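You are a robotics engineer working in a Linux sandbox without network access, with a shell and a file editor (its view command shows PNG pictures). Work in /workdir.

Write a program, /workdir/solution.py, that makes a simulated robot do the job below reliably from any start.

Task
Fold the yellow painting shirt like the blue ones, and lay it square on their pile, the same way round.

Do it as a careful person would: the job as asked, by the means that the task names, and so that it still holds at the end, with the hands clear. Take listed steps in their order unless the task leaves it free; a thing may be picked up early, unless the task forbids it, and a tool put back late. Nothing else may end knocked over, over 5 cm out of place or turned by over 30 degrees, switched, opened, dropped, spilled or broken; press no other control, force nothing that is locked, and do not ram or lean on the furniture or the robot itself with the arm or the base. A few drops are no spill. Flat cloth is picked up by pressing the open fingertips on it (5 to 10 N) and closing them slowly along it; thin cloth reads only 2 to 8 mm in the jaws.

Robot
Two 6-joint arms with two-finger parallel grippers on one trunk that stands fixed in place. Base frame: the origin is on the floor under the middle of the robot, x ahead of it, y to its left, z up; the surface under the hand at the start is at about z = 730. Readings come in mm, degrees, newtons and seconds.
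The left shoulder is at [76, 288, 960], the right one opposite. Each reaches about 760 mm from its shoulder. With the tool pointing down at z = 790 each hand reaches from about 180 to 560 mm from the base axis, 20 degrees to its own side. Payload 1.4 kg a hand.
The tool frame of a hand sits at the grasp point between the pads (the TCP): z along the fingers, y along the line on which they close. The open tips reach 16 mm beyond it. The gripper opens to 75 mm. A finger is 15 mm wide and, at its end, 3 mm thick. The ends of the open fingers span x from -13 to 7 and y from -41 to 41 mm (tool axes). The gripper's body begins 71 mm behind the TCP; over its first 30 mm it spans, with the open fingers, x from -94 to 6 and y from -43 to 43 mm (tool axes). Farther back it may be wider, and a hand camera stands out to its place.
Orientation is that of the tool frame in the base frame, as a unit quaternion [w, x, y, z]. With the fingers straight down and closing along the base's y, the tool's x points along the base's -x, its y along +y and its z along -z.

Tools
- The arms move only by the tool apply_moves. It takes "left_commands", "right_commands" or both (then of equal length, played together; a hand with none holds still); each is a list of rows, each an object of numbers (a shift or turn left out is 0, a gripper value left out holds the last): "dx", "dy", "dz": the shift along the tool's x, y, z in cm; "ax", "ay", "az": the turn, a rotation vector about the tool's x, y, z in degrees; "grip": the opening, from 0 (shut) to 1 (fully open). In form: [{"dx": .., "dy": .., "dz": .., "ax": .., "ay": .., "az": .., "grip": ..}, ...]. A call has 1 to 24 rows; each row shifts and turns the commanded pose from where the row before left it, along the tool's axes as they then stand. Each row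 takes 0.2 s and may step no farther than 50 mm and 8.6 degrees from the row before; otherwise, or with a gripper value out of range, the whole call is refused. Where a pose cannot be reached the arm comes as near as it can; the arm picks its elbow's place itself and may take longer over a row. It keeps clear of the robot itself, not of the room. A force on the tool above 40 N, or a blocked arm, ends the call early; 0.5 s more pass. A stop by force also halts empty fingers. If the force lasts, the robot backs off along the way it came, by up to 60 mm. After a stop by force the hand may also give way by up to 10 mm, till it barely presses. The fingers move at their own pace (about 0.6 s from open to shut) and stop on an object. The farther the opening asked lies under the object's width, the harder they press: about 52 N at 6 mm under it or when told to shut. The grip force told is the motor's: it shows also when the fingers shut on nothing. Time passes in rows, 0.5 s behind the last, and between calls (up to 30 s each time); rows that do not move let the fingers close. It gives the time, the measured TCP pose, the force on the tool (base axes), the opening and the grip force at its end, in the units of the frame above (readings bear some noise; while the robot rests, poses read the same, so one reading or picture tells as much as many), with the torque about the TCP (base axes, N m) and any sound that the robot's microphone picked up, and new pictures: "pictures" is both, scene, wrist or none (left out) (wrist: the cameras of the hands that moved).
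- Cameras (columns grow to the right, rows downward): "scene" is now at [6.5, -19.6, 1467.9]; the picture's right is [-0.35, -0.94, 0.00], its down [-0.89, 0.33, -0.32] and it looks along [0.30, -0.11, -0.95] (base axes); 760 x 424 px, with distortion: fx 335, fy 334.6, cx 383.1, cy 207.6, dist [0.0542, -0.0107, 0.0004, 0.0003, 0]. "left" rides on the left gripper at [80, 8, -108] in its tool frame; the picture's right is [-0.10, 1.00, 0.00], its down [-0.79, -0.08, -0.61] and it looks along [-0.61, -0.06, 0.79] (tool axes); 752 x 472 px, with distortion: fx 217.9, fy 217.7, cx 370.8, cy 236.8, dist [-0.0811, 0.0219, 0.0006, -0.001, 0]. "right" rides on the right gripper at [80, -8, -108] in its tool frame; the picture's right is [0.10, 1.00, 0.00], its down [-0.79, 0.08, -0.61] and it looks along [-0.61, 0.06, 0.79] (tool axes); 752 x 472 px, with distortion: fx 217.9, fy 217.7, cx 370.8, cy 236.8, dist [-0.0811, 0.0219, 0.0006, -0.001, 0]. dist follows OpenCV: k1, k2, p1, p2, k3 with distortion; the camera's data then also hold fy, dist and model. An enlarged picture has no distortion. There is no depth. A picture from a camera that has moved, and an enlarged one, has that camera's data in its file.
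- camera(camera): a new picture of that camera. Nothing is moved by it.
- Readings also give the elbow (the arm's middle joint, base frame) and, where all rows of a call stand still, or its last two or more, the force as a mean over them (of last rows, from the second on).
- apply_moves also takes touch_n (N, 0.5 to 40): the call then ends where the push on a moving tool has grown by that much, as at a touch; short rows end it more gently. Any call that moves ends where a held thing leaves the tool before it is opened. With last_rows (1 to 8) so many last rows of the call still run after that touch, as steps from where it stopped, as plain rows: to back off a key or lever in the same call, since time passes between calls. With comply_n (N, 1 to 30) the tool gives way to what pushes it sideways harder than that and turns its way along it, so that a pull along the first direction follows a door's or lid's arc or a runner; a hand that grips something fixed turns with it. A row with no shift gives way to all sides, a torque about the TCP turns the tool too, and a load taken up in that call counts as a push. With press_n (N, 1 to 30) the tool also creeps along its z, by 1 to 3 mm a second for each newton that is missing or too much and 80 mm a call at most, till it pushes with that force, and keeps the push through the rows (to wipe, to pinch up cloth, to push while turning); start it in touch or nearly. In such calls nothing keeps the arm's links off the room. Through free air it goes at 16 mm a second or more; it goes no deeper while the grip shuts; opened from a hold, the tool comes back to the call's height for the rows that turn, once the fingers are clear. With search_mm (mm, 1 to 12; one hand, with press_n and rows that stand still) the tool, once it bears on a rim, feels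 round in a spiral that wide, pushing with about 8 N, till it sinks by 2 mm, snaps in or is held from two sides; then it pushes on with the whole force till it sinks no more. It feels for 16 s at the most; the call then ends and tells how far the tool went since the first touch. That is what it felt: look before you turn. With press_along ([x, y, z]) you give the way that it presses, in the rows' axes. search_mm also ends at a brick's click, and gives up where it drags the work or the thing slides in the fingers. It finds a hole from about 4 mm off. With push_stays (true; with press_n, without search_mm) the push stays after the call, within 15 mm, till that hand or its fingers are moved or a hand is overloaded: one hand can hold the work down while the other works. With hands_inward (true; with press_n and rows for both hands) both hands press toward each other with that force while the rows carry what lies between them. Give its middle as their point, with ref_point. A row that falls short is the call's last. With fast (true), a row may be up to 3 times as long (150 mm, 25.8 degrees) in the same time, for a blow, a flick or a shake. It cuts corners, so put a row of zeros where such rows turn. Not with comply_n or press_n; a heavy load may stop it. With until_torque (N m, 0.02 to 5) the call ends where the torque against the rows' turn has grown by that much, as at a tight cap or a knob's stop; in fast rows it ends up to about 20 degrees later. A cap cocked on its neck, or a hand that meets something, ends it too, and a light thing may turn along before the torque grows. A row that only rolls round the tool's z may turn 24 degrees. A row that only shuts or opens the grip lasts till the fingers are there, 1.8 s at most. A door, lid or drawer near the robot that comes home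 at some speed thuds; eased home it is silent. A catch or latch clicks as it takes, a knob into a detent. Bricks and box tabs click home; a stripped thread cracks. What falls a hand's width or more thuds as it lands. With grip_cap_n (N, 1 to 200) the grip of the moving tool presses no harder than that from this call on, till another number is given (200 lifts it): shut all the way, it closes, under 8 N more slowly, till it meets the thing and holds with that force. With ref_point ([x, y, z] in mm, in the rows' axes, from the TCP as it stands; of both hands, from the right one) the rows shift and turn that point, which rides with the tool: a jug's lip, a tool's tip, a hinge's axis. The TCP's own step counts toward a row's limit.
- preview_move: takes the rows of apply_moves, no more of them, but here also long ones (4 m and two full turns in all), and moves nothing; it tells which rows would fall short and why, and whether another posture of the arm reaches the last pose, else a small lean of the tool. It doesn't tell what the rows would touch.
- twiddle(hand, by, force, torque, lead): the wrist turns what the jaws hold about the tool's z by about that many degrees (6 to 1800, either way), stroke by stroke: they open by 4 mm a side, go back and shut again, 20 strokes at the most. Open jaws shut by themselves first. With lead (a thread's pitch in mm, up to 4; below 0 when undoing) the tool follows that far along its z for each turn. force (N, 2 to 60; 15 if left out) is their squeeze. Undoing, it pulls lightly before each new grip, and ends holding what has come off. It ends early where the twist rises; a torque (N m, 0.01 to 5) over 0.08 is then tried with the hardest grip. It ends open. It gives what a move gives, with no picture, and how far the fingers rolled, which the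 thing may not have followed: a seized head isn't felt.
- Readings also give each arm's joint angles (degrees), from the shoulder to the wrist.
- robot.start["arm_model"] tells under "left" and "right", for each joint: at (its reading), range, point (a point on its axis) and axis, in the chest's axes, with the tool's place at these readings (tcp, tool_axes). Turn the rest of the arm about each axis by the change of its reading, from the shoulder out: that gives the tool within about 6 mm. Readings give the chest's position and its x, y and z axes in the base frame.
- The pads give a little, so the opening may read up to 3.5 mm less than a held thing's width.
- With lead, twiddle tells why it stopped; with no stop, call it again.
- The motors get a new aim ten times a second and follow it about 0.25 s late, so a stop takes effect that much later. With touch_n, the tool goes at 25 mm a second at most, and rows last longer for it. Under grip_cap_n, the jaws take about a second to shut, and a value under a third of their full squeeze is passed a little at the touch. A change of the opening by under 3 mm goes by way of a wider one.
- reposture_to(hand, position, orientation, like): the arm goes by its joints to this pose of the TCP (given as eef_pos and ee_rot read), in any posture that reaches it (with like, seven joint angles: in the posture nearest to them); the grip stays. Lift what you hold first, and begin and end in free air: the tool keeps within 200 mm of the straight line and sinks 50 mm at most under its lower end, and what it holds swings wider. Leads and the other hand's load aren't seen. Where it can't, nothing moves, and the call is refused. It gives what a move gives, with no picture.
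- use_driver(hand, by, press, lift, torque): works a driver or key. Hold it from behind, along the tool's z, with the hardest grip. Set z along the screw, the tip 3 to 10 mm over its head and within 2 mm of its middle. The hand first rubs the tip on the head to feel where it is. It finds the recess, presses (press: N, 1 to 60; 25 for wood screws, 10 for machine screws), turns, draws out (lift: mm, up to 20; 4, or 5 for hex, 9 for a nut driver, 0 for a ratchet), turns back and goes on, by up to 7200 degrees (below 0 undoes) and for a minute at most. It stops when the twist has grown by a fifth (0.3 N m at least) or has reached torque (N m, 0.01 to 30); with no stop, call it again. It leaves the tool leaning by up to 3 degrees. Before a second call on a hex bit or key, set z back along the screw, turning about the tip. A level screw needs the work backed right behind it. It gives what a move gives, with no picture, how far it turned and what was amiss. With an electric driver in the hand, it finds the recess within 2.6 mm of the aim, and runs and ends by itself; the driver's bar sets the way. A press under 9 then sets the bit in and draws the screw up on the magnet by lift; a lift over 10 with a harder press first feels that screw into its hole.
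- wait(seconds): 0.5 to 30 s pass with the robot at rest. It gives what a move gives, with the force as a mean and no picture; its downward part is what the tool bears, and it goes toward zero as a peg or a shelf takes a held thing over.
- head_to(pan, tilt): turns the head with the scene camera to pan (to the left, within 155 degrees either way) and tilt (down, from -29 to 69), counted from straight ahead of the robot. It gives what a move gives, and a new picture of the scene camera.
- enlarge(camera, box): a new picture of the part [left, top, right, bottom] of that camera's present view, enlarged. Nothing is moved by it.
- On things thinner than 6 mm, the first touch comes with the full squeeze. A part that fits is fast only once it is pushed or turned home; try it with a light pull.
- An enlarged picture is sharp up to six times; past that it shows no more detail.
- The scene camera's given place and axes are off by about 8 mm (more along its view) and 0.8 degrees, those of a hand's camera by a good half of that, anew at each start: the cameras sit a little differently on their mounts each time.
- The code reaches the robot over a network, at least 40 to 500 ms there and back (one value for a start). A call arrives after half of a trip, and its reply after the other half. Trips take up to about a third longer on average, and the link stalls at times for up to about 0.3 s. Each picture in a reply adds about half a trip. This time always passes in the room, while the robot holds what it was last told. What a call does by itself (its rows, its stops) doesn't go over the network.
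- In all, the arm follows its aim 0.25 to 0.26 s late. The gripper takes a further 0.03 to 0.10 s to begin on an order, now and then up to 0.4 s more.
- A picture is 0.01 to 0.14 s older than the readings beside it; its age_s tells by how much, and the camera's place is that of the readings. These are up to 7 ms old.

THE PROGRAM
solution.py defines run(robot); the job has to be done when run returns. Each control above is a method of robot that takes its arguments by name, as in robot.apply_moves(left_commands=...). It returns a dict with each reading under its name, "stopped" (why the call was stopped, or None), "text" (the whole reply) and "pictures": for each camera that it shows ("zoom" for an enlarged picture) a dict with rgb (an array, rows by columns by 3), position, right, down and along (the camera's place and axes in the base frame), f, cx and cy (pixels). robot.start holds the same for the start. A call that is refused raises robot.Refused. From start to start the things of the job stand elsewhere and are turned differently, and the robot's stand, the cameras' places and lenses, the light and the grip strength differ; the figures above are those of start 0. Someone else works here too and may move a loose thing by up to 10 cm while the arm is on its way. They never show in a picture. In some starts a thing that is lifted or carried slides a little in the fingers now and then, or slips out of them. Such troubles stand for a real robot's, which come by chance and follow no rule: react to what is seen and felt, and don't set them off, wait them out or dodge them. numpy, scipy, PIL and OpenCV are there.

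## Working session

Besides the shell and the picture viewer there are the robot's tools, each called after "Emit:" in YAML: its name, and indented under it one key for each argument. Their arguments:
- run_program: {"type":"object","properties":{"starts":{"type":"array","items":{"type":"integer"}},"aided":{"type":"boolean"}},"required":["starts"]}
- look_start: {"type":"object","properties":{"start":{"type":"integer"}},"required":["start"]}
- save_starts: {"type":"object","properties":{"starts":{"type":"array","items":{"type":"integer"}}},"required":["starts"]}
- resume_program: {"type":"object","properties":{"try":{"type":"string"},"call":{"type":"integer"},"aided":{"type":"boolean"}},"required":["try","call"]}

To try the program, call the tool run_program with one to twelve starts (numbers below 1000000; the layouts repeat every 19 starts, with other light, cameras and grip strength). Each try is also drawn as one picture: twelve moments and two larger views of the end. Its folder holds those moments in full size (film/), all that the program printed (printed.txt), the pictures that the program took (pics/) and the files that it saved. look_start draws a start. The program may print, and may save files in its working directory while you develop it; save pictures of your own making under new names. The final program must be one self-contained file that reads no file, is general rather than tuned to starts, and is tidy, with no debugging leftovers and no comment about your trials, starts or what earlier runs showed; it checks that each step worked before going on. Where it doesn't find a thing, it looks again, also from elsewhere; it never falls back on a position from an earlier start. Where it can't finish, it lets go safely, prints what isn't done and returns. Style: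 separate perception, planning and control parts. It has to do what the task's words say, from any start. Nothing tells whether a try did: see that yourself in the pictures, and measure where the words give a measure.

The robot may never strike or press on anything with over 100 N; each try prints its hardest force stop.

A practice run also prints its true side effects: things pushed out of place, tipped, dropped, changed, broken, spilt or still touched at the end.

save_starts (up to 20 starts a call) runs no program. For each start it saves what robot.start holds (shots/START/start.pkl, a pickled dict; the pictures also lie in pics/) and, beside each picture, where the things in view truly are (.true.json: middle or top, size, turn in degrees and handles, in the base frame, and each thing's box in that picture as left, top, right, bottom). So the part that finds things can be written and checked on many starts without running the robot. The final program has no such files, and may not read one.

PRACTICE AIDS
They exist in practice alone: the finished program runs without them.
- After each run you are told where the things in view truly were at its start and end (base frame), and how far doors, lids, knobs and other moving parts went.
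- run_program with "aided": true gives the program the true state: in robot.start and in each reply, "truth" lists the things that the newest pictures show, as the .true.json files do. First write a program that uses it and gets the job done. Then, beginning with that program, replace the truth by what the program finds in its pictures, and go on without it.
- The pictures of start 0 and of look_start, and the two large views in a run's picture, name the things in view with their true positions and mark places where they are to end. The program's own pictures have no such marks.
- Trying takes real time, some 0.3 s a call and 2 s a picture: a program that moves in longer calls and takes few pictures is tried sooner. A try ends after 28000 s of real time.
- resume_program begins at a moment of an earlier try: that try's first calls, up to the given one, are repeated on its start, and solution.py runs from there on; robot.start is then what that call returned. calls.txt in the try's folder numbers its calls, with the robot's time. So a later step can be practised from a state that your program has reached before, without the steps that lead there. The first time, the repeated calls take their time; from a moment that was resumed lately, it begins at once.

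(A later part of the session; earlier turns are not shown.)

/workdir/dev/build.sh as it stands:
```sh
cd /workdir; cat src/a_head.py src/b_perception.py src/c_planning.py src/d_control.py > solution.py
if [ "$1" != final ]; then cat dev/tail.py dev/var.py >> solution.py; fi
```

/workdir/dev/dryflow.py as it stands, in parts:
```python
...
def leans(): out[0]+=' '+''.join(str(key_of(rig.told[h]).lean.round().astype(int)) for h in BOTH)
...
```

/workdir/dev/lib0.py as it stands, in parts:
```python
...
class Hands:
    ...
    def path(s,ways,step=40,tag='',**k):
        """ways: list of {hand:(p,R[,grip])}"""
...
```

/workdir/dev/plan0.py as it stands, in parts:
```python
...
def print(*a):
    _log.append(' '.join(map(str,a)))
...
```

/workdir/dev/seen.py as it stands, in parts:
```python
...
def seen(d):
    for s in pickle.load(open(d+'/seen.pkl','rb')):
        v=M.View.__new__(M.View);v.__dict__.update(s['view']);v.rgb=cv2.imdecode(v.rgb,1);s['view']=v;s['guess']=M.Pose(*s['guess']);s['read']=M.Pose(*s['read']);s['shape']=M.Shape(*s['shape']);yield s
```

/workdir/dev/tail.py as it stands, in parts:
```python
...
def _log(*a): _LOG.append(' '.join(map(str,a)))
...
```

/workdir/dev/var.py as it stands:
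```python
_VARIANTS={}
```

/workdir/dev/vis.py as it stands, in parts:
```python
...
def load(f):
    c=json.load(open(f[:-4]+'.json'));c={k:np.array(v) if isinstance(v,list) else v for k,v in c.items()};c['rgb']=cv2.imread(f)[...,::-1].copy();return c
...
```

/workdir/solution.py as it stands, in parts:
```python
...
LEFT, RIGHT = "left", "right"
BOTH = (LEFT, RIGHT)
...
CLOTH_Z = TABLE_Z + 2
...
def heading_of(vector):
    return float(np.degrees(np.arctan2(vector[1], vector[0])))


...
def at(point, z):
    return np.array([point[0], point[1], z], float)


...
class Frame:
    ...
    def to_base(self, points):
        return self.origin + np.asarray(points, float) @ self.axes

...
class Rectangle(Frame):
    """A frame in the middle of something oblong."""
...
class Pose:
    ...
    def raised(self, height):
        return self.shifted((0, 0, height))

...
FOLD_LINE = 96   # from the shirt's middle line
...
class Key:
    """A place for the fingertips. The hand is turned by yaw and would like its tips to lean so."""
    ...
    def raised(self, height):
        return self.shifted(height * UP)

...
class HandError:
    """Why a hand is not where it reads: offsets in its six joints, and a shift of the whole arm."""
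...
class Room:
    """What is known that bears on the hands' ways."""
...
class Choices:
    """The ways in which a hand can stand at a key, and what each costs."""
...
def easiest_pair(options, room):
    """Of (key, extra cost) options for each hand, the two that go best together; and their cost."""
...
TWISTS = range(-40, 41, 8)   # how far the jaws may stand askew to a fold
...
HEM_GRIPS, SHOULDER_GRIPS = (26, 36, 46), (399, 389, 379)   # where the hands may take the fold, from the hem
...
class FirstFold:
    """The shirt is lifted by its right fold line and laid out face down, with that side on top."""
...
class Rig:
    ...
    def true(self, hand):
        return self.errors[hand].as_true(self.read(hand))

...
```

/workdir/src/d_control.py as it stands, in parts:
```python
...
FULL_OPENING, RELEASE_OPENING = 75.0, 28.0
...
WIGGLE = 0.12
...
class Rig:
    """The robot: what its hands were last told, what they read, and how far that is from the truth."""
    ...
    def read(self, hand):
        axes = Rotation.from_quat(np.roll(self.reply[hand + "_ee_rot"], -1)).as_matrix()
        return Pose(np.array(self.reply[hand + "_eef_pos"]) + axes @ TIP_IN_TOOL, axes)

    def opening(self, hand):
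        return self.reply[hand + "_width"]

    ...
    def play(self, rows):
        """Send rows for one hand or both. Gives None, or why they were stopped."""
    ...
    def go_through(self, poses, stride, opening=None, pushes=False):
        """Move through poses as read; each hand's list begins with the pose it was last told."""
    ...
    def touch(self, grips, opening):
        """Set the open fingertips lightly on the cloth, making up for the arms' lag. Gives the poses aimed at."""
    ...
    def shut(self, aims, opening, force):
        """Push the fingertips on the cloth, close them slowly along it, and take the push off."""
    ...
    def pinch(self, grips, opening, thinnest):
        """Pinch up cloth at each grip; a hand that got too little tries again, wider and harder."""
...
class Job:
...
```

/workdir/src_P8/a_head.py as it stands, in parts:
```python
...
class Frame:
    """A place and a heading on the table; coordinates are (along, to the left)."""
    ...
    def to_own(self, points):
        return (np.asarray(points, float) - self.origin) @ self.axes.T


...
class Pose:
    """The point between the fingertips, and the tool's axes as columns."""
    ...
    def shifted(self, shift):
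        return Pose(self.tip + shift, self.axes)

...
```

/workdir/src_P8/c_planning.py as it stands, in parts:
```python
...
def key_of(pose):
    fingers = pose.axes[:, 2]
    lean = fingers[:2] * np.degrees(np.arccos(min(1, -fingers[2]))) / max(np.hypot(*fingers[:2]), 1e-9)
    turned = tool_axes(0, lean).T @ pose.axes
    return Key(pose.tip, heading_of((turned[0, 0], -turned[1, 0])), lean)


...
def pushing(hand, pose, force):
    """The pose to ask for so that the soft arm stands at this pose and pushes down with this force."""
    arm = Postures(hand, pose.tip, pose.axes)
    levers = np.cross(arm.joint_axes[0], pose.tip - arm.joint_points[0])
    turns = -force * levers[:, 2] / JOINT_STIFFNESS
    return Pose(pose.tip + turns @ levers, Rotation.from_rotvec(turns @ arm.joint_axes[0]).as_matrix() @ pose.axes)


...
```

```bash
cd /workdir && cat > dev/t29.py <<'EOF'
import sys,glob,re,numpy as np,pickle
sys.path.insert(0,'dev');import final_046 as S
R={}
for d in sorted(sum([glob.glob(f'runs/{r}_*') for r in sys.argv[1:]],[])):
    t=open(d+'/log.txt').read();v=t[:t.index('carry/fold_first_side')]
    wl=re.findall(r'shut/pinch \| l .*?w([\d.]+)',v)[2];wr=re.findall(r'shut/pinch.*\| r .*?w([\d.]+)',v)[2]
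    lay=int(re.search(r'layout (\d+)',t)[1]);h=float(re.findall(r'fit_cut \[.*?\] h(\S+)',v)[-1])
    m=re.search(r'miss \[(.*?)\] \[(.*?)\]',v)
    se=pickle.load(open(d+'/seen.pkl','rb'))[2:4]
    k=[S.key_of(S.Pose(*s['guess'])) for s in se]
    f=lambda k:'tw%3.0f ln%3.0f,%3.0f'%(k.yaw-h,*(S.Frame(np.zeros(2),k.yaw).to_own(k.lean)))
    R.setdefault(lay,[]).append((d[5:8],f(k[0]),wl,m[1].split()[2],f(k[1]),wr))
for lay,v in sorted(R.items()):
    v=[x for x in v]
    print(lay,v[-1][1],' '.join('%s(%s)'%(x[2],x[3]) for x in v),'|',v[-1][4],' '.join(x[5] for x in v))
EOF
python3 dev/t29.py 032 037 038 039 040 045 049
```

```text
0 tw 32 ln-32,  0 3.4(4.9) 2.6(0.2) | tw -0 ln 20, -0 3.5 3.8
1 tw 24 ln-32, -0 4.2(3.7) | tw 23 ln 28,  0 3.0
2 tw  8 ln-16, -0 4.2(5.) 4.0(5.7) 2.9(4.5) 2.9(4.6) 2.8(5.1) 2.8(5.5) 2.8(5.4) | tw  8 ln 36,  0 3.4 3.1 3.3 3.3 3.4 3.3 4.1
3 tw 16 ln-24, -0 4.0(4.9) 4.0(2.9) 4.0(3.9) 4.0(3.9) 4.0(4.5) 4.0(4.9) | tw 16 ln 36,  0 3.5 3.6 3.5 3.4 3.3 3.3
4 tw 16 ln-32,  0 4.1(6.) 4.2(3.9) | tw -0 ln 32,  0 3.3 3.5
5 tw 24 ln-40,  0 3.4(4.) 3.3(2.5) 3.4(4.5) 3.6(4.5) 3.0(2.7) 3.2(1.9) 3.3(4.3) 3.2(3.3) 2.4(3.) 3.2(1.5) 3.3(4.2) 3.1(5.2) | tw 24 ln 48,  0 3.5 3.3 3.4 3.6 3.5 3.5 3.6 3.5 3.6 3.2 3.3 3.4
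6 tw 24 ln-32, -0 4.1(5.3) 3.9(4.9) | tw 16 ln 24, -0 3.5 3.9
7 tw 16 ln-32,  0 4.0(4.1) 4.3(5.6) 4.3(5.9) 4.0(4.1) 4.2(5.4) 3.6(4.) 4.5(6.2) 4.2(6.6) | tw 23 ln 38,  0 2.8 2.6 1.9 3.2 3.5 2.8 3.4 3.5
8 tw 16 ln-28,  0 4.2(2.2) 4.0(5.5) 4.0(5.8) 4.2(5.4) 4.2(4.9) 4.0(5.7) | tw 16 ln 36, -0 3.4 3.6 3.2 3.0 3.2 3.2
9 tw 16 ln-32, -0 3.8(6.5) 4.4(4.8) 4.4(5.2) | tw 24 ln 32,  0 3.8 3.4 3.4
10 tw 16 ln-24, -0 4.3(4.7) 4.1(5.) 4.1(5.) 4.3(5.9) 4.1(5.2) 4.3(5.4) 4.1(4.) 4.1(3.9) | tw 16 ln 36,  0 3.4 3.7 3.7 4.0 4.1 4.0 3.7 4.1
11 tw  8 ln-16, -1 4.3(7.1) 4.0(7.5) 4.1(5.3) 4.1(5.4) 3.8(5.8) | tw -0 ln 36,  0 4.0 4.0 3.5 3.8 3.5
12 tw 32 ln-31,  0 3.4(4.1) 3.4(4.4) 3.4(3.9) 3.4(4.1) | tw  8 ln 32,  0 3.4 3.4 3.4 3.4
13 tw 16 ln-32, -0 4.2(6.3) 4.2(5.) | tw 24 ln 44,  0 3.5 3.6
14 tw 24 ln-39, -0 4.0(3.4) 2.6(3.1) 2.0(2.3) 3.3(2.7) 2.9(3.6) 2.6(3.2) | tw 24 ln 44,  0 3.2 3.4 3.3 3.3 3.1 3.3
17 tw 16 ln -8, -0 4.0(5.1) 4.0(4.4) 4.0(5.7) 4.2(5.7) 4.2(4.9) | tw 24 ln 44,  0 3.0 3.3 2.7 2.5 2.9
18 tw  8 ln-12,  0 4.1(3.9) 4.0(3.4) 4.0(4.) 4.0(3.9) 4.0(3.9) | tw 16 ln 40,  0 3.2 2.9 2.9 2.9 2.9
```

View /workdir/pics/m3.png

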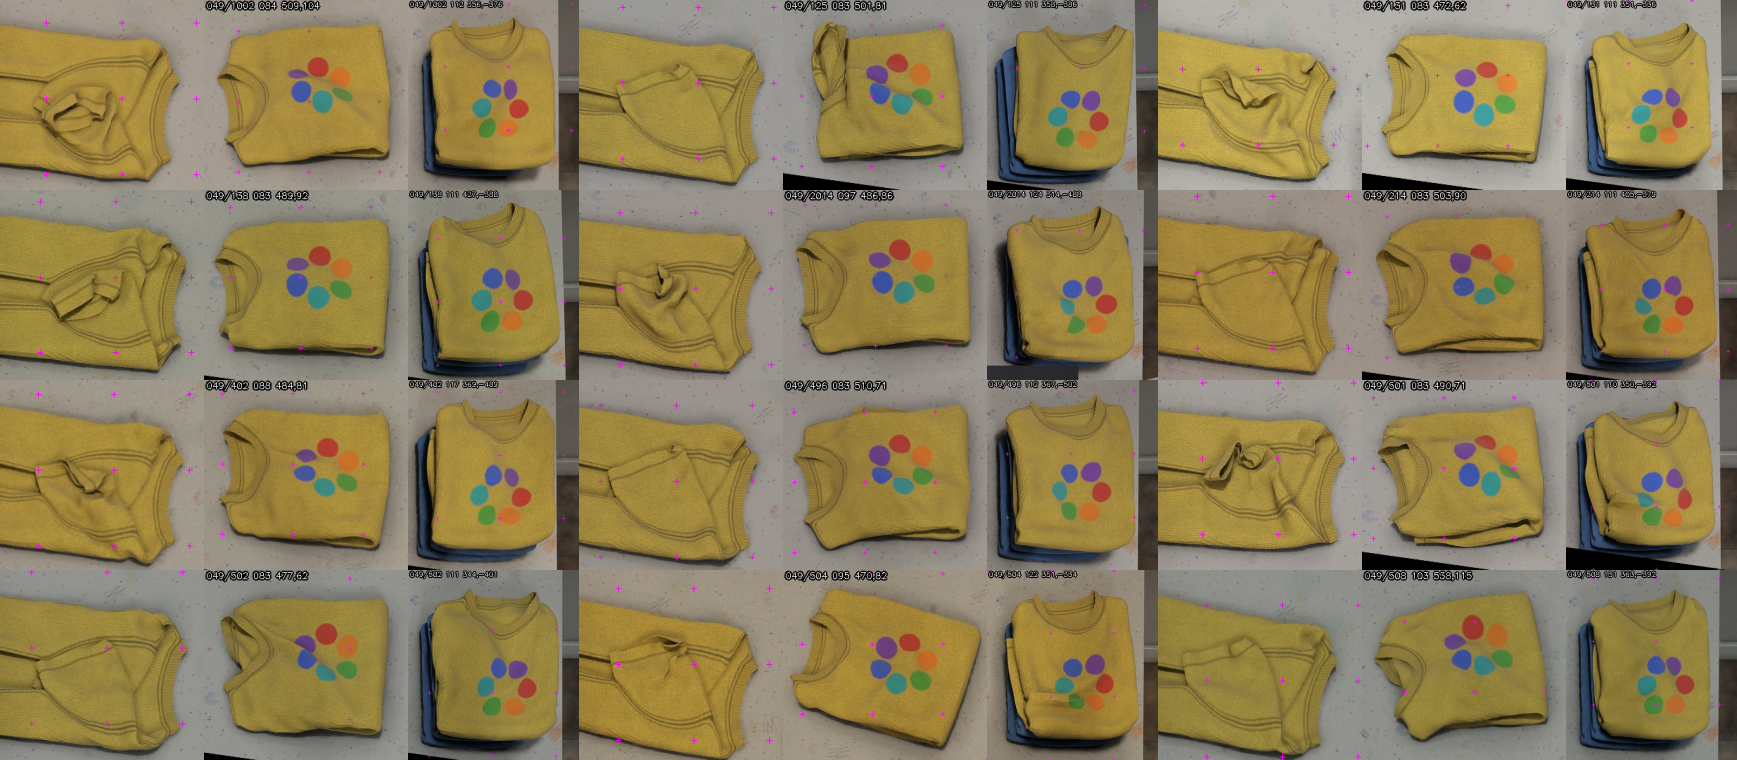

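```bash
cd /workdir && cat /tmp/all.txt | cut -c1-200; cat dev/dryall.sh; sed -n 1,60p dev/dry2.py | cut -c1-220
```

```text
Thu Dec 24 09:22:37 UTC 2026
1002: l2.9 r3.1, || || l3.1 r1.8, || h-97.5 422x182 l3.1 r3.6, || h94.0 236x185 l6.8 r6.5, || h2.8 227x187 
125: l3.8 r3.5, || || l3.5 r3.5, || h-98.9 426x167 l3.0 r3.0, || h93.6 203x166 l7.3 r7.8, || h-2.5 207x172 
131: l4.2 r2.9, || || l3.6 r4.2, || h-100.6 421x164 l3.6 r3.2, || h86.0 223x168 l5.9 r6.4, || h3.9 210x179 
138: l3.3 r3.3, || || l3.9 r2.7, || h-97.6 418x172 l4.2 r4.2, || h88.7 228x173 l6.0 r6.3, || h7.9 218x183 
2014: l2.6 r3.8, l3.2, || || l3.8 r2.6, || h-98.1 425x169 l2.6 r3.5, l4.3, || h94.7 237x167 l7.5 r6.7, || h6.7 222x173 
214: l3.1 r3.4, || || l3.7 r3.7, || h-98.0 421x172 l3.4 r4.1, || h91.2 223x181 l5.4 r4.4, || h4.8 211x189 
402: l4.0 r3.3, || || l3.3 r3.5, || h-98.9 422x172 l2.2 r3.3, l3.3, || h85.6 225x176 l7.0 r6.6, || h1.1 215x186 
496: l2.8 r4.1, || || l3.6 r3.4, || h-99.9 423x171 l3.2 r3.9, || h92.7 234x177 l6.3 r6.7, || h2.1 222x181 
501: l4.2 r3.5, || || l3.4 r2.9, || h-95.8 424x166 l2.9 r3.5, || h94.9 211x178 l5.8 r6.1, || h5.2 201x184 
502: l4.0 r3.2, || || l3.4 r4.0, || h-98.4 425x175 l3.2 r3.2, || h88.8 221x180 l7.8 r6.8, || h0.9 215x185 
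504: l4.1 r4.1, || || l3.7 r3.4, || h-102.0 425x165 l2.4 r2.4, l2.4, l6.5, || h73.1 231x176 l6.5 r6.5, || h4.3 215x188 
508: l2.6 r3.3, l4.0, || || l3.6 r3.6, || h-101.3 416x166 l0.0 r4.3, l2.0, l3.3, || h99.1 212x172 l6.6 r6.3, || h2.1 209x171 
cd /workdir; export OMP_NUM_THREADS=1
python3 dev/dry2.py ${1:-0 1 2 3 4 5 6 7 8 9} > /tmp/a.txt 2>&1 & python3 dev/dry2.py ${2:-10 11 12 13 14 15 16 17 18} > /tmp/b.txt 2>&1; wait; cat /tmp/a.txt /tmp/b.txt | awk '{k=$1" "$2" "$3} k!=p{print} {p=k}'
# offline check of the motions: fake robot, fake perception
import sys,pickle,json,numpy as np,time
from scipy.spatial.transform import Rotation as Rot
np.set_printoptions(precision=0,suppress=True,linewidth=200)
def dry(st,over={},move=(0,0),quiet=False):
    import types;M=types.ModuleType('sol');sys.modules['sol']=M;G=M.__dict__
    exec(''.join(open(f'/workdir/src/{f}.py').read() for f in('a_head','b_perception','c_planning','d_control')),G)
    V=dict(G);exec(open('/workdir/dev/var.py').read(),V);G.update(V['_VARIANTS'].get(st,{}));G.update(over)
    T=json.load(open(f'/workdir/shots/{st}/pics/000_scene.true.json'))['things'];y=[t for t in T if 'yellow' in t['name']][0];pc=np.array([t for t in T if 'folded' in t['name']][0]['centre'][:2])
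    c=np.array(y['own_corners'])[:,:2];o=(c[0]+c[1])/2;shirt=M.Frame(o+move,M.heading_of(np.array(y['neck'][:2])-o));pile=M.Rectangle(pc-[5,0],0,214,178);out=[]
    class Fake:
        def __init__(s):
            s.start=pickle.load(open(f'/workdir/shots/{st}/start.pkl','rb'));s.r=dict(s.start);s.c={h:(np.array(s.r[h+'_eef_pos']),Rot.from_quat(np.roll(s.r[h+'_ee_rot'],-1)).as_matrix()) for h in M.BOTH};s.tag=''
        def apply_moves(s,left_commands=None,right_commands=None,**k):
            rows={h:v for h,v in(('left',left_commands),('right',right_commands)) if v};n=len(next(iter(rows.values())));w={};s.r=dict(s.r)
            def rec(k,v,lim,x=''):
                if v<lim and (k not in w or v<w[k][0]): w[k]=(v,x)
            for i in range(n):
                S={}
                for h in s.c:
                    p,R=s.c[h]
                    if h in rows:
                        r=rows[h][i];d=np.array([r.get(a,0)*10 for a in('dx','dy','dz')]);a=[r.get(a,0) for a in('ax','ay','az')];assert np.linalg.norm(d)<50*(1+2*k.get("fast",0)) and np.linalg.norm(a)<8.6*(1+2*k.get("fa
                        p=p+R@d;R=R@Rot.from_rotvec(a,degrees=True).as_matrix();s.c[h]=(p,R)
                        if 'grip' in r: s.r[h+'_width']=max(r['grip']*75,5)
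                    tip=p+R@M.TIP_IN_TOOL;low=tip[2]<728
                    if not low: s.r[h+'_eef_pos']=p;s.r[h+'_ee_rot']=np.roll(Rot.from_matrix(R).as_quat(),1)
                    A=M.Postures(h,tip,R);B=S[h]=A.balls[0];x=(tip,M.key_of(M.Pose(tip,R)).lean)
                    rec('ik'+h[0],A.margin[0],5,x);rec('slab'+h[0],(np.linalg.norm(B-np.clip(B,*M.PLATE),axis=1)-M.RADII).min(),15,x);rec('tab'+h[0],(B[:,2]-M.RADII).min()-730+50*low,10,x)
                    rec('wall'+h[0],382+pc[0]-max((B[:,0]+M.RADII).max(),tip[0]+12),12,x);rec('door'+h[0],500-(B[:,1]+M.RADII).max(),10,x)
                rec('arms',(np.linalg.norm(S['left'][:,None]-S['right'],axis=2)-M.RADII-M.RADII[:,None]).min(),22,x)
            s.r['t']+=n*.2+.7
            if w: out.append('   !! %s '%s.tag+' '.join('%s %.0f %s%s'%(k,v[0],*v[1]) for k,v in w.items()))
            return s.r
    f=Fake();rig=M.Rig(f);rig.room.pile=pile;t0=time.time()
    exec(open('/workdir/dev/dryflow.py').read(),dict(G,f=f,rig=rig,shirt=shirt,pile=pile,out=out,ALL=st in(3,8,6)))
    print('== %d t%.0f cpu%.0f'%(st,f.r['t'],time.time()-t0),'\n'.join(out))
if __name__=='__main__':
    for st in sys.argv[1:] or range(19): dry(int(st))
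```

```bash
cd /workdir && cp src_P8/*.py src/ && sh dev/build.sh final && cmp solution.py dev/final_046.py && cat dev/dryflow.py | cut -c1-260 && cat > dev/t30.py <<'EOF'
import sys,json,numpy as np
sys.path.insert(0,'dev');from final_046 import *
for st in range(19):
    T=json.load(open(f'shots/{st}/pics/000_scene.true.json'))['things'];y=[t for t in T if 'yellow' in t['name']][0];pc=np.array([t for t in T if 'folded' in t['name']][0]['centre'][:2])
    c=np.array(y['own_corners'])[:,:2];o=(c[0]+c[1])/2;shirt=Frame(o,heading_of(np.array(y['neck'][:2])-o))
    room=Room({h:HandError(h) for h in BOTH},Rectangle(pc-[5,0],0,214,178))
    p=FirstFold(shirt,room)
    f=lambda k:'a%3.0f tw%3.0f ln%3.0f,%3.0f'%(shirt.to_own(k.tip[:2])[0],k.yaw-shirt.heading,*(Frame(np.zeros(2),k.yaw).to_own(k.lean)))
    s={};O={}
    for hand,places in ((LEFT, HEM_GRIPS), (RIGHT, SHOULDER_GRIPS)):
        L=[];O[hand]=[]
        for a in places:
            for t in TWISTS:
                k=Key(at(shirt.to_base((a,-FOLD_LINE)),CLOTH_Z),shirt.heading+t,level=True);ch=Choices(hand,k,room);i=ch.costs.argmin();e=(t/5.7)**4+(a-places[0])**2
                L.append((ch.costs[i]+e,replace(k,lean=ch.leans[i])));O[hand].append((k,e))
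        s[hand]=min(L,key=lambda x:x[0])
    k=s[LEFT][1]
    g,c=easiest_pair({LEFT:[(replace(k.raised(12),level=False),0)],RIGHT:O[RIGHT]},room)
    print('%2d'%st,p.grips[LEFT].tip[:2].round(),'pair',f(p.grips[LEFT]),f(p.grips[RIGHT]),'%4.0f'%p.cost,'| solo',f(k),'%3.0f'%s[LEFT][0],f(s[RIGHT][1]),'%3.0f'%s[RIGHT][0],'| way',f(g[LEFT]),f(g[RIGHT]),'%4.0f'%c)
EOF
python3 dev/t30.py
```

```text
rig.sight=lambda *a:True
plan=FirstFold(shirt,rig.room)
out.append('A%d %s'%(plan.cost,[int(round(k.yaw-shirt.heading)) for k in plan.grips.values()]))
def take(g): rig.travel({h:k.raised(HOVER) for h,k in g.items()},40);rig.shut(rig.touch(g,40),40,7)
def leans(): out[0]+=' '+''.join(str(key_of(rig.told[h]).lean.round().astype(int)) for h in BOTH)
def show(n,c): out[0]+=' | %s %s'%(n,''.join('(%d %d %s)'%(k.tip[0],k.yaw,k.lean.round().astype(int)) for k in c.grips.values()))
import os;H=os.environ.get('H','1234')
f.tag='park';rig.park()
if '1' in H:
    f.tag='look';rig.travel({hand: Key(at((350, shirt.origin[1] / 2 + y), 880), 0) for hand, y in zip(BOTH, (110, -110))})
    f.tag='take1';take(plan.grips)
    f.tag='lift';rig.carry(plan.lift(),34);f.tag='out';rig.carry(plan.lay(),26);leans()
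    f.tag='letgo1';rig.let_go(plan.strokes);f.tag='park1';rig.park()
half=Frame(FIRST_FOLD_PLACE.to_base((-212,-93)),FIRST_FOLD_PLACE.heading)
for n,c in ((2,SecondFold(half,half.to_base(CUTS[HALF_FOLDED]*.98),rig.room)),(3,CrossFold(Rectangle(half.to_base((212,0)),half.heading,424,182),Shape(24,(732,),[half.to_base([(0,90),(410,90),(440,56),(440,-56),(410,-90),(0,-90)])]),rig.room))):
    if str(n) in H: show('',c);f.tag='take%d'%n;take(c.grips);f.tag='lay%d'%n;rig.carry(c.lay() if n==2 else c.draw(),26);leans();rig.carry([c.drawn_to_width(rig.true(LEFT).tip,None)] if n==2 else c.lay(None),26);leans();f.tag='letgo%d'%n;rig.let_go(c.strokes)
if '4' in H:
    c=Tow(Rectangle(np.array([508.,25]),88,205,182),rig.room);show('T',c)
    f.tag='take4';take(c.grips);f.tag='tow';rig.carry(c.toward(pile),22);leans();f.tag='last';rig.carry([c.hands(c.goal(pile),END_HEIGHT)],8);leans()
    f.tag='letgo4';rig.let_go(c.strokes);f.tag='park4';rig.park()
 0 [ 205. -188.] pair a 26 tw 24 ln-36, -0 a399 tw  0 ln 16, -0  906 | solo a 26 tw 24 ln-36, -0 855 a399 tw  0 ln 16, -0  51 | way a 26 tw 24 ln-40, -4 a399 tw  0 ln 16, -0   58
 1 [205.  -2.] pair a 26 tw-16 ln-36, -0 a399 tw  8 ln 28,  0  905 | solo a 36 tw  0 ln-36, -0 360 a399 tw  8 ln 28,  0 196 | way a 36 tw  0 ln-32,-20 a399 tw 16 ln 28,  0  422
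 2 [253. -90.] pair a 26 tw  8 ln-20,  0 a399 tw  8 ln 28, -0  250 | solo a 26 tw  8 ln-20,  0  90 a399 tw  8 ln 28, -0 161 | way a 26 tw  8 ln-20, -4 a399 tw  8 ln 28, -0  167
 3 [283. -83.] pair a 26 tw 16 ln-24, -0 a389 tw 16 ln 36,  0  612 | solo a 26 tw  0 ln-12, -0  29 a399 tw  8 ln 40,  0 379 | way a 26 tw  0 ln-12,-20 a399 tw  8 ln 40,  0  459
 4 [240. -99.] pair a 26 tw 16 ln-24, -0 a399 tw  0 ln 32,  0  408 | solo a 26 tw  8 ln-28, -0 161 a399 tw  0 ln 32,  0 205 | way a 26 tw  8 ln-28, -8 a399 tw  0 ln 32,  0  218
 5 [293.  -8.] pair a 26 tw 24 ln-36, -0 a379 tw 24 ln 44,  0 3975 | solo a 26 tw  8 ln -4, -0   7 a379 tw 16 ln 44,  0 3198 | way a 26 tw  8 ln -8,-16 a379 tw 16 ln 44,  0 3252
 6 [ 212. -123.] pair a 26 tw 24 ln-36, -0 a399 tw 16 ln 16,  0  714 | solo a 26 tw 24 ln-36, -0 574 a399 tw  0 ln 20,  0  80 | way a 26 tw 24 ln-36, -4 a399 tw  8 ln 20,  0   87
 7 [221. -24.] pair a 26 tw 16 ln-32,  0 a399 tw  8 ln 36,  0  579 | solo a 26 tw  0 ln-32, -0 205 a399 tw  0 ln 36,  0 261 | way a 26 tw  0 ln-32,-12 a399 tw  8 ln 36,  0  335
 8 [259. -45.] pair a 26 tw 16 ln-20, -0 a389 tw 16 ln 36,  0  586 | solo a 26 tw  0 ln-20,  0  80 a399 tw  8 ln 40, -0 379 | way a 26 tw  0 ln-20,-20 a399 tw  8 ln 40, -0  465
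 9 [217.  10.] pair a 36 tw 16 ln-32, -0 a399 tw 16 ln 36,  0  823 | solo a 26 tw  0 ln-36, -0 289 a399 tw  8 ln 32,  0 209 | way a 26 tw  0 ln-36,-20 a399 tw 16 ln 32,  0  400
10 [229.  37.] pair a 26 tw  8 ln-28, -0 a399 tw 16 ln 32,  0  536 | solo a 26 tw -8 ln-28,  0 204 a399 tw  8 ln 36,  0 263 | way a 26 tw -8 ln-28,-12 a399 tw  8 ln 36,  0  292
11 [231. -44.] pair a 26 tw  8 ln-28, -0 a399 tw  0 ln 32,  0  376 | solo a 26 tw -8 ln-28,  0 166 a399 tw  0 ln 32,  0 205 | way a 26 tw -8 ln-28,-12 a399 tw  8 ln 32,  0  237
12 [ 257. -183.] pair a 26 tw 24 ln-24,  0 a399 tw  8 ln 32, -0  806 | solo a 26 tw 24 ln-16,  0 480 a399 tw  8 ln 28, -0 200 | way a 26 tw 24 ln-24, -4 a399 tw  8 ln 32, -0  225
13 [205.  84.] pair a 26 tw 16 ln-36, -0 a399 tw 16 ln 40,  0 1137 | solo a 36 tw  0 ln-36, -0 360 a389 tw 16 ln 40,  0 537 | way a 36 tw  0 ln-36,-20 a399 tw 16 ln 40,  0  767
14 [281. -63.] pair a 26 tw 24 ln-36,  0 a389 tw 24 ln 40,  0 1721 | solo a 26 tw  0 ln-12,  0  29 a379 tw  8 ln 40, -0 800 | way a 26 tw  0 ln-12,-20 a389 tw 16 ln 40,  0  952
15 [210. -56.] pair a 36 tw  0 ln-36, -0 a399 tw-16 ln 28, -0  600 | solo a 36 tw  0 ln-36, -0 360 a399 tw  0 ln 24,  0 115 | way a 36 tw  0 ln-36, -8 a399 tw-16 ln 28, -0  394
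16 [283.  -8.] pair a 26 tw  0 ln -8,  0 a399 tw 16 ln 40, -0  461 | solo a 26 tw -8 ln -8,  0  17 a399 tw 16 ln 40, -0 437 | way a 26 tw -8 ln -8, -8 a399 tw 16 ln 40, -0  450
17 [249.  73.] pair a 26 tw 16 ln-28, -0 a379 tw 24 ln 40,  0 1763 | solo a 26 tw  0 ln-24, -0 115 a379 tw 24 ln 40,  0 1438 | way a 26 tw  0 ln-28,-16 a379 tw 24 ln 40,  0 1517
18 [267. -45.] pair a 26 tw  8 ln-16, -0 a399 tw  8 ln 36,  0  360 | solo a 26 tw  0 ln-16, -0  51 a399 tw  8 ln 36,  0 303 | way a 26 tw  0 ln-16,-12 a399 tw  8 ln 36,  0  336
```

```bash
cd /workdir && cat > dev/var.py <<'EOF'
_VARIANTS={}
_PICS=False
def _shut(self, aims, opening, force, n):
    resting = {hand: Pose(at(aim.tip, self.read(hand).tip[2]), aim.axes) for hand, aim in aims.items()}
    self.go_through({hand: [self.told[hand], pushing(hand, pose, force)] for hand, pose in resting.items()}, 12, pushes=True)
    rows = [{"grip": float(grip), "dz": WIGGLE * (-1) ** i} for i, grip in enumerate(np.linspace(opening / FULL_OPENING, 0, n+1)[1:])]
    self.play({hand: rows for hand in aims})
    with suppress(Trouble):
        self.go_through({hand: [self.told[hand], aim.raised(12)] for hand, aim in aims.items()}, 25)
    return resting
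def _pinch(self,grips,opening,thinnest):
    resting=_shut(self,self.touch(grips,opening),opening,7,10)
    first=[self.opening(h) for h in BOTH]
    self.go_through({hand: [self.told[hand], pushing(hand, pose, 6)] for hand, pose in resting.items()}, 12, pushes=True)
    rows = [{"grip": float(grip), "dz": WIGGLE * (-1) ** i} for i, grip in enumerate(np.linspace(0,opening / FULL_OPENING, 5)[1:])]
    self.play({hand: rows for hand in grips})
    self.go_through({hand: [self.told[hand], pose.raised(12),pose.raised(40)] for hand, pose in resting.items()}, 25)
    self.robot.camera(camera='left');_log('UNP',self.robot.n)
    d=grips[RIGHT].tip-grips[LEFT].tip;d*=8/np.linalg.norm(d)
    grips={LEFT:grips[LEFT].shifted(d),RIGHT:grips[RIGHT].shifted(-d)}
    self.shut(self.touch(grips,opening),opening,7)
    _log('RES',first,[self.opening(h) for h in BOTH])
Rig.pinch=_pinch
def _stop(self,shirt): raise SystemError
Job.fold_second_side=_stop
EOF
sh dev/build.sh && python3 -c "import solution"
```

```text
(no output)
```

Emit:
run_program:
  starts: [2014,19,508,1002,138,499,501,131,506,496]
  aided: true

```text
start 2014: the program ran to its end; ended at 65 s after 35 calls; force stops 0; side effects: none; picture: runs/050_start2014/film.png
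truly, at the start (base frame, mm): yellow painting shirt middle [406.0, -83.0, 732.0], its own corners (two of the hem, then the upper outer ends) [[167.0, 73.0, 732.0], [182.0, -260.0, 732.0], [532.0, -330.0, 733.0], [509.0, 174.0, 733.0]], the middle of its top edge [609.0, -74.0, 732.0], 100% lying open; folded painting shirt middle [308.0, -483.0, 761.0], turned -89.0 degrees; folded painting shirt middle [306.0, -480.0, 740.0], turned -91.0 degrees
truly, at the end (base frame, mm): yellow painting shirt middle [478.0, 28.0, 735.0], its own corners (two of the hem, then the upper outer ends) [[394.0, 275.0, 732.0], [546.0, 243.0, 743.0], [425.0, -85.0, 737.0], [256.0, -51.0, 732.0]], the middle of its top edge [484.0, -172.0, 732.0], 74% lying open; folded painting shirt middle [308.0, -483.0, 761.0], turned -89.0 degrees; folded painting shirt middle [306.0, -480.0, 740.0], turned -91.0 degrees
truly, parts that move: door lever turns from 0 (shut) to 40 (open) degrees: -0 at the start, -0 to -0 on the way, -0 at the end

start 19: the program ran to its end; ended at 69 s after 35 calls; force stops 0; side effects: none; picture: runs/050_start19/film.png
truly, at the start (base frame, mm): yellow painting shirt middle [406.0, -83.0, 732.0], its own corners (two of the hem, then the upper outer ends) [[167.0, 73.0, 732.0], [182.0, -260.0, 732.0], [532.0, -330.0, 733.0], [509.0, 174.0, 733.0]], the middle of its top edge [609.0, -74.0, 732.0], 100% lying open; folded painting shirt middle [308.0, -483.0, 761.0], turned -89.0 degrees; folded painting shirt middle [306.0, -480.0, 740.0], turned -91.0 degrees
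truly, at the end (base frame, mm): yellow painting shirt middle [476.0, 26.0, 734.0], its own corners (two of the hem, then the upper outer ends) [[384.0, 272.0, 732.0], [561.0, 247.0, 745.0], [427.0, -83.0, 740.0], [253.0, -60.0, 734.0]], the middle of its top edge [480.0, -173.0, 732.0], 75% lying open; folded painting shirt middle [308.0, -483.0, 761.0], turned -89.0 degrees; folded painting shirt middle [306.0, -480.0, 740.0], turned -91.0 degrees
truly, parts that move: door lever turns from 0 (shut) to 40 (open) degrees: -0 at the start, -0 to -0 on the way, -0 at the end

start 508: the program ran to its end; ended at 69 s after 35 calls; force stops 0; side effects: none; picture: runs/050_start508/film.png
truly, at the start (base frame, mm): yellow painting shirt middle [470.0, 62.0, 732.0], its own corners (two of the hem, then the upper outer ends) [[217.0, 193.0, 732.0], [265.0, -136.0, 732.0], [620.0, -171.0, 733.0], [547.0, 328.0, 733.0]], the middle of its top edge [671.0, 91.0, 732.0], 100% lying open; folded painting shirt middle [358.0, -383.0, 761.0], turned -89.0 degrees; folded painting shirt middle [356.0, -380.0, 740.0], turned -91.0 degrees
truly, at the end (base frame, mm): yellow painting shirt middle [486.0, 24.0, 735.0], its own corners (two of the hem, then the upper outer ends) [[392.0, 264.0, 732.0], [563.0, 246.0, 743.0], [440.0, -81.0, 740.0], [280.0, -48.0, 731.0]], the middle of its top edge [492.0, -174.0, 732.0], 75% lying open; folded painting shirt middle [358.0, -383.0, 761.0], turned -89.0 degrees; folded painting shirt middle [356.0, -380.0, 740.0], turned -91.0 degrees
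truly, parts that move: door lever turns from 0 (shut) to 40 (open) degrees: -0 at the start, -0 to -0 on the way, -0 at the end

start 1002: the program ran to its end; ended at 70 s after 35 calls; force stops 0; side effects: none; picture: runs/050_start1002/film.png
truly, at the start (base frame, mm): yellow painting shirt middle [470.0, 62.0, 732.0], its own corners (two of the hem, then the upper outer ends) [[217.0, 193.0, 732.0], [265.0, -136.0, 732.0], [620.0, -171.0, 733.0], [547.0, 328.0, 733.0]], the middle of its top edge [671.0, 91.0, 732.0], 100% lying open; folded painting shirt middle [358.0, -383.0, 761.0], turned -89.0 degrees; folded painting shirt middle [356.0, -380.0, 740.0], turned -91.0 degrees
truly, at the end (base frame, mm): yellow painting shirt middle [495.0, 23.0, 735.0], its own corners (two of the hem, then the upper outer ends) [[415.0, 272.0, 732.0], [566.0, 239.0, 743.0], [443.0, -85.0, 737.0], [268.0, -52.0, 734.0]], the middle of its top edge [495.0, -177.0, 732.0], 74% lying open; folded painting shirt middle [358.0, -383.0, 761.0], turned -89.0 degrees; folded painting shirt middle [356.0, -380.0, 740.0], turned -91.0 degrees
truly, parts that move: door lever turns from 0 (shut) to 40 (open) degrees: -0 at the start, -0 to -0 on the way, -0 at the end

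start 138: the program ran to its end; ended at 79 s after 35 calls; force stops 0; side effects: none; picture: runs/050_start138/film.png
truly, at the start (base frame, mm): yellow painting shirt middle [488.0, 107.0, 732.0], its own corners (two of the hem, then the upper outer ends) [[242.0, 251.0, 732.0], [274.0, -80.0, 732.0], [626.0, -133.0, 733.0], [578.0, 369.0, 733.0]], the middle of its top edge [690.0, 127.0, 732.0], 100% lying open; folded painting shirt middle [408.0, -383.0, 761.0], turned -89.0 degrees; folded painting shirt middle [406.0, -380.0, 740.0], turned -91.0 degrees; door lever middle [89.0, 601.0, 1021.0], turned to -0.0 degrees (shut 0.0, open 40.0)
truly, at the end (base frame, mm): yellow painting shirt middle [471.0, 18.0, 735.0], its own corners (two of the hem, then the upper outer ends) [[395.0, 267.0, 732.0], [551.0, 232.0, 741.0], [425.0, -91.0, 743.0], [260.0, -42.0, 731.0]], the middle of its top edge [461.0, -176.0, 732.0], 74% lying open; folded painting shirt middle [408.0, -383.0, 761.0], turned -89.0 degrees; folded painting shirt middle [406.0, -380.0, 740.0], turned -91.0 degrees
truly, parts that move: door lever turns from 0 (shut) to 40 (open) degrees: -0 at the start, -0 to -0 on the way, -0 at the end

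start 499: the program ran to its end; ended at 84 s after 35 calls; force stops 0; side effects: none; picture: runs/050_start499/film.png
truly, at the start (base frame, mm): yellow painting shirt middle [488.0, 107.0, 732.0], its own corners (two of the hem, then the upper outer ends) [[242.0, 251.0, 732.0], [274.0, -80.0, 732.0], [626.0, -133.0, 733.0], [578.0, 369.0, 733.0]], the middle of its top edge [690.0, 127.0, 732.0], 100% lying open; folded painting shirt middle [408.0, -383.0, 761.0], turned -89.0 degrees; folded painting shirt middle [406.0, -380.0, 740.0], turned -91.0 degrees
truly, at the end (base frame, mm): yellow painting shirt middle [471.0, 24.0, 738.0], its own corners (two of the hem, then the upper outer ends) [[394.0, 263.0, 732.0], [559.0, 233.0, 745.0], [464.0, -31.0, 753.0], [308.0, -12.0, 731.0]], the middle of its top edge [455.0, -161.0, 732.0], 68% lying open; folded painting shirt middle [408.0, -383.0, 761.0], turned -89.0 degrees; folded painting shirt middle [406.0, -380.0, 740.0], turned -91.0 degrees
truly, parts that move: door lever turns from 0 (shut) to 40 (open) degrees: -0 at the start, -0 to -0 on the way, -0 at the end

start 501: the program ran to its end; ended at 67 s after 35 calls; force stops 0; side effects: none; picture: runs/050_start501/film.png
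truly, at the start (base frame, mm): yellow painting shirt middle [420.0, 84.0, 732.0], its own corners (two of the hem, then the upper outer ends) [[179.0, 237.0, 732.0], [199.0, -96.0, 732.0], [549.0, -161.0, 733.0], [520.0, 343.0, 733.0]], the middle of its top edge [623.0, 96.0, 732.0], 100% lying open; folded painting shirt middle [358.0, -383.0, 761.0], turned -89.0 degrees; folded painting shirt middle [356.0, -380.0, 740.0], turned -91.0 degrees
truly, at the end (base frame, mm): yellow painting shirt middle [462.0, 26.0, 735.0], its own corners (two of the hem, then the upper outer ends) [[379.0, 272.0, 732.0], [535.0, 242.0, 747.0], [418.0, -91.0, 737.0], [245.0, -46.0, 731.0]], the middle of its top edge [459.0, -171.0, 732.0], 75% lying open; folded painting shirt middle [358.0, -383.0, 761.0], turned -89.0 degrees; folded painting shirt middle [356.0, -380.0, 740.0], turned -91.0 degrees
truly, parts that move: door lever turns from 0 (shut) to 40 (open) degrees: -0 at the start, -0 to -0 on the way, -0 at the end

start 131: the program ran to its end; ended at 76 s after 35 calls; force stops 0; side effects: none; picture: runs/050_start131/film.png
truly, at the start (base frame, mm): yellow painting shirt middle [460.0, 155.0, 732.0], its own corners (two of the hem, then the upper outer ends) [[240.0, 336.0, 732.0], [219.0, 4.0, 732.0], [559.0, -104.0, 733.0], [591.0, 400.0, 733.0]], the middle of its top edge [663.0, 143.0, 732.0], 100% lying open; folded painting shirt middle [358.0, -333.0, 761.0], turned -89.0 degrees; folded painting shirt middle [356.0, -330.0, 740.0], turned -91.0 degrees
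truly, at the end (base frame, mm): yellow painting shirt middle [476.0, 20.0, 735.0], its own corners (two of the hem, then the upper outer ends) [[402.0, 269.0, 732.0], [555.0, 232.0, 744.0], [429.0, -92.0, 738.0], [255.0, -39.0, 731.0]], the middle of its top edge [462.0, -178.0, 732.0], 75% lying open; folded painting shirt middle [358.0, -333.0, 761.0], turned -89.0 degrees; folded painting shirt middle [356.0, -330.0, 740.0], turned -91.0 degrees
truly, parts that move: door lever turns from 0 (shut) to 40 (open) degrees: -0 at the start, -0 to -0 on the way, -0 at the end

start 506: the program ran to its end; ended at 65 s after 35 calls; force stops 0; side effects: none; picture: runs/050_start506/film.png
truly, at the start (base frame, mm): yellow painting shirt middle [443.0, -54.0, 732.0], its own corners (two of the hem, then the upper outer ends) [[187.0, 71.0, 732.0], [243.0, -257.0, 732.0], [599.0, -283.0, 733.0], [513.0, 214.0, 733.0]], the middle of its top edge [643.0, -20.0, 732.0], 100% lying open; folded painting shirt middle [358.0, -483.0, 761.0], turned -89.0 degrees; folded painting shirt middle [356.0, -480.0, 740.0], turned -91.0 degrees
truly, at the end (base frame, mm): yellow painting shirt middle [473.0, 25.0, 734.0], its own corners (two of the hem, then the upper outer ends) [[383.0, 269.0, 732.0], [553.0, 244.0, 744.0], [420.0, -79.0, 738.0], [256.0, -53.0, 731.0]], the middle of its top edge [477.0, -175.0, 732.0], 75% lying open; folded painting shirt middle [358.0, -483.0, 761.0], turned -89.0 degrees; folded painting shirt middle [356.0, -480.0, 740.0], turned -91.0 degrees
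truly, parts that move: door lever turns from 0 (shut) to 40 (open) degrees: -0 at the start, -0 to -0 on the way, -0 at the end

start 496: the program ran to its end; ended at 67 s after 35 calls; force stops 0; side effects: none; picture: runs/050_start496/film.png
truly, at the start (base frame, mm): yellow painting shirt middle [470.0, -23.0, 732.0], its own corners (two of the hem, then the upper outer ends) [[263.0, 173.0, 732.0], [218.0, -156.0, 732.0], [549.0, -289.0, 733.0], [618.0, 211.0, 733.0]], the middle of its top edge [671.0, -51.0, 732.0], 100% lying open; folded painting shirt middle [358.0, -483.0, 761.0], turned -89.0 degrees; folded painting shirt middle [356.0, -480.0, 740.0], turned -91.0 degrees
truly, at the end (base frame, mm): yellow painting shirt middle [479.0, 22.0, 735.0], its own corners (two of the hem, then the upper outer ends) [[381.0, 261.0, 732.0], [552.0, 219.0, 745.0], [432.0, -82.0, 738.0], [287.0, -33.0, 731.0]], the middle of its top edge [484.0, -179.0, 732.0], 76% lying open; folded painting shirt middle [358.0, -483.0, 761.0], turned -89.0 degrees; folded painting shirt middle [356.0, -480.0, 740.0], turned -91.0 degrees
truly, parts that move: door lever turns from 0 (shut) to 40 (open) degrees: -0 at the start, -0 to -0 on the way, -0 at the end
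```

```bash
cd /workdir && for d in runs/050_*; do echo $d $(grep RES $d/log.txt) $(grep fit_cut $d/log.txt | tail -1) $(grep recognise $d/log.txt | tail -1); done; ls runs/050_start2014/pics
```

```text
runs/050_start1002 RES [3.1, 2.6] [3.4, 3.4] fit_cut [550.8 242.9] h-98.8 s0.982 q0.85 recognise_shirt ('folded on one side', 115698)
runs/050_start131 RES [3.1, 2.6] [3.2, 3.2] fit_cut [550.9 243. ] h-99.7 s0.985 q0.95 recognise_shirt ('folded on one side', 116871)
runs/050_start138 RES [2.4, 3.0] [3.6, 3.3] fit_cut [542.6 243.3] h-98.4 s0.976 q0.90 recognise_shirt ('folded on one side', 114673)
runs/050_start19 RES [2.9, 2.9] [3.8, 3.6] fit_cut [540.4 251.1] h-97.1 s0.977 q0.95 recognise_shirt ('folded on one side', 115969)
runs/050_start2014 RES [2.3, 2.9] [2.9, 3.8] fit_cut [550.3 247.5] h-98.2 s0.974 q0.90 recognise_shirt ('folded on one side', 114711)
runs/050_start496 RES [2.8, 2.8] [3.1, 3.5] fit_cut [537. 245.3] h-96.2 s0.981 q0.75 recognise_shirt ('folded on one side', 116883)
runs/050_start499 RES [3.5, 2.5] [4.1, 2.5] fit_cut [546.5 241.6] h-99.2 s0.950 q0.75 recognise_shirt ('folded on one side', 105221)
runs/050_start501 RES [3.2, 2.7] [4.2, 3.4] fit_cut [541.7 248.2] h-96.9 s0.977 q0.94 recognise_shirt ('folded on one side', 115894)
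runs/050_start506 RES [3.4, 2.9] [4.0, 3.1] fit_cut [539.6 244.4] h-97.7 s0.973 q0.96 recognise_shirt ('folded on one side', 114930)
runs/050_start508 RES [3.6, 2.3] [4.0, 3.0] fit_cut [531.1 242.6] h-95.8 s0.972 q0.87 recognise_shirt ('folded on one side', 114082)
000_left.json
000_left.png
000_right.json
000_right.png
000_scene.json
000_scene.png
002_scene.json
002_scene.png
003_zoom.json
003_zoom.png
004_zoom.json
004_zoom.png
005_zoom.json
005_zoom.png
008_left.json
008_left.png
009_right.json
009_right.png
012_zoom.json
012_zoom.png
013_zoom.json
013_zoom.png
016_left.json
016_left.png
017_right.json
017_right.png
028_left.json
028_left.png
043_zoom.json
043_zoom.png
044_zoom.json
044_zoom.png
```

```bash
cd /workdir && cat dev/t18.py | cut -c1-240; python3 dev/t18.py 032 037 038 039 040 045 049 | cut -c1-100 | tail -90 | head -12
```

```text
import sys,glob,re,pickle,numpy as np
R=[]
for d in sorted(sum([glob.glob(f'runs/{r}_*') for r in sys.argv[1:]],[])):
    try:
        t=open(d+'/log.txt').read();N={m[2]:int(m[1]) for m in re.finditer(r'SURVEY (\d+) (.*)',t)}
        T={q[0]:q[1] for q in pickle.load(open(d+'/truth.pkl','rb'))}
        u=t[t.index('a strip\n'):];v=u[:u.index('carry/fold_across')]
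        ws=[m for m in re.findall(r'shut/pinch \| l .*?w([\d.]+)',v)][2::3]
        w=re.findall(r'carry/fold_across \| l.*?w([\d.]+)',u)
        e=T[N['on the pile']];sl=np.array(e['own_corners'][3][:2])-e['centre'][:2]
        R.append((sl[1]-sl[0],d[5:8]+'/'+d[-3:],ws,w))
    except Exception as x: print(d,x)
for r in sorted(R): print('%4d'%r[0],*r[1:])
runs/032_start405 'on the pile'
-100 049/496 ['3.2'] ['3.2', '3.2']
 -96 049/214 ['3.4'] ['3.4', '3.1']
 -95 045/125 ['1.9', '3.0'] ['3.0', '3.0']
 -93 039/497 ['2.2', '2.5', '5.8'] ['5.8', '5.7']
 -90 049/125 ['3.0'] ['3.0', '3.0']
 -83 039/511 ['4.3'] ['4.3', '4.0']
 -83 049/014 ['2.6', '4.3'] ['4.1', '4.1']
 -78 040/496 ['2.9', '3.9'] ['2.6', '2.5']
 -75 045/496 ['3.4'] ['3.3', '3.3']
 -73 045/499 ['1.8', '3.9'] ['3.7', '3.7']
 -69 045/138 ['3.0'] ['2.7', '2.7']
```

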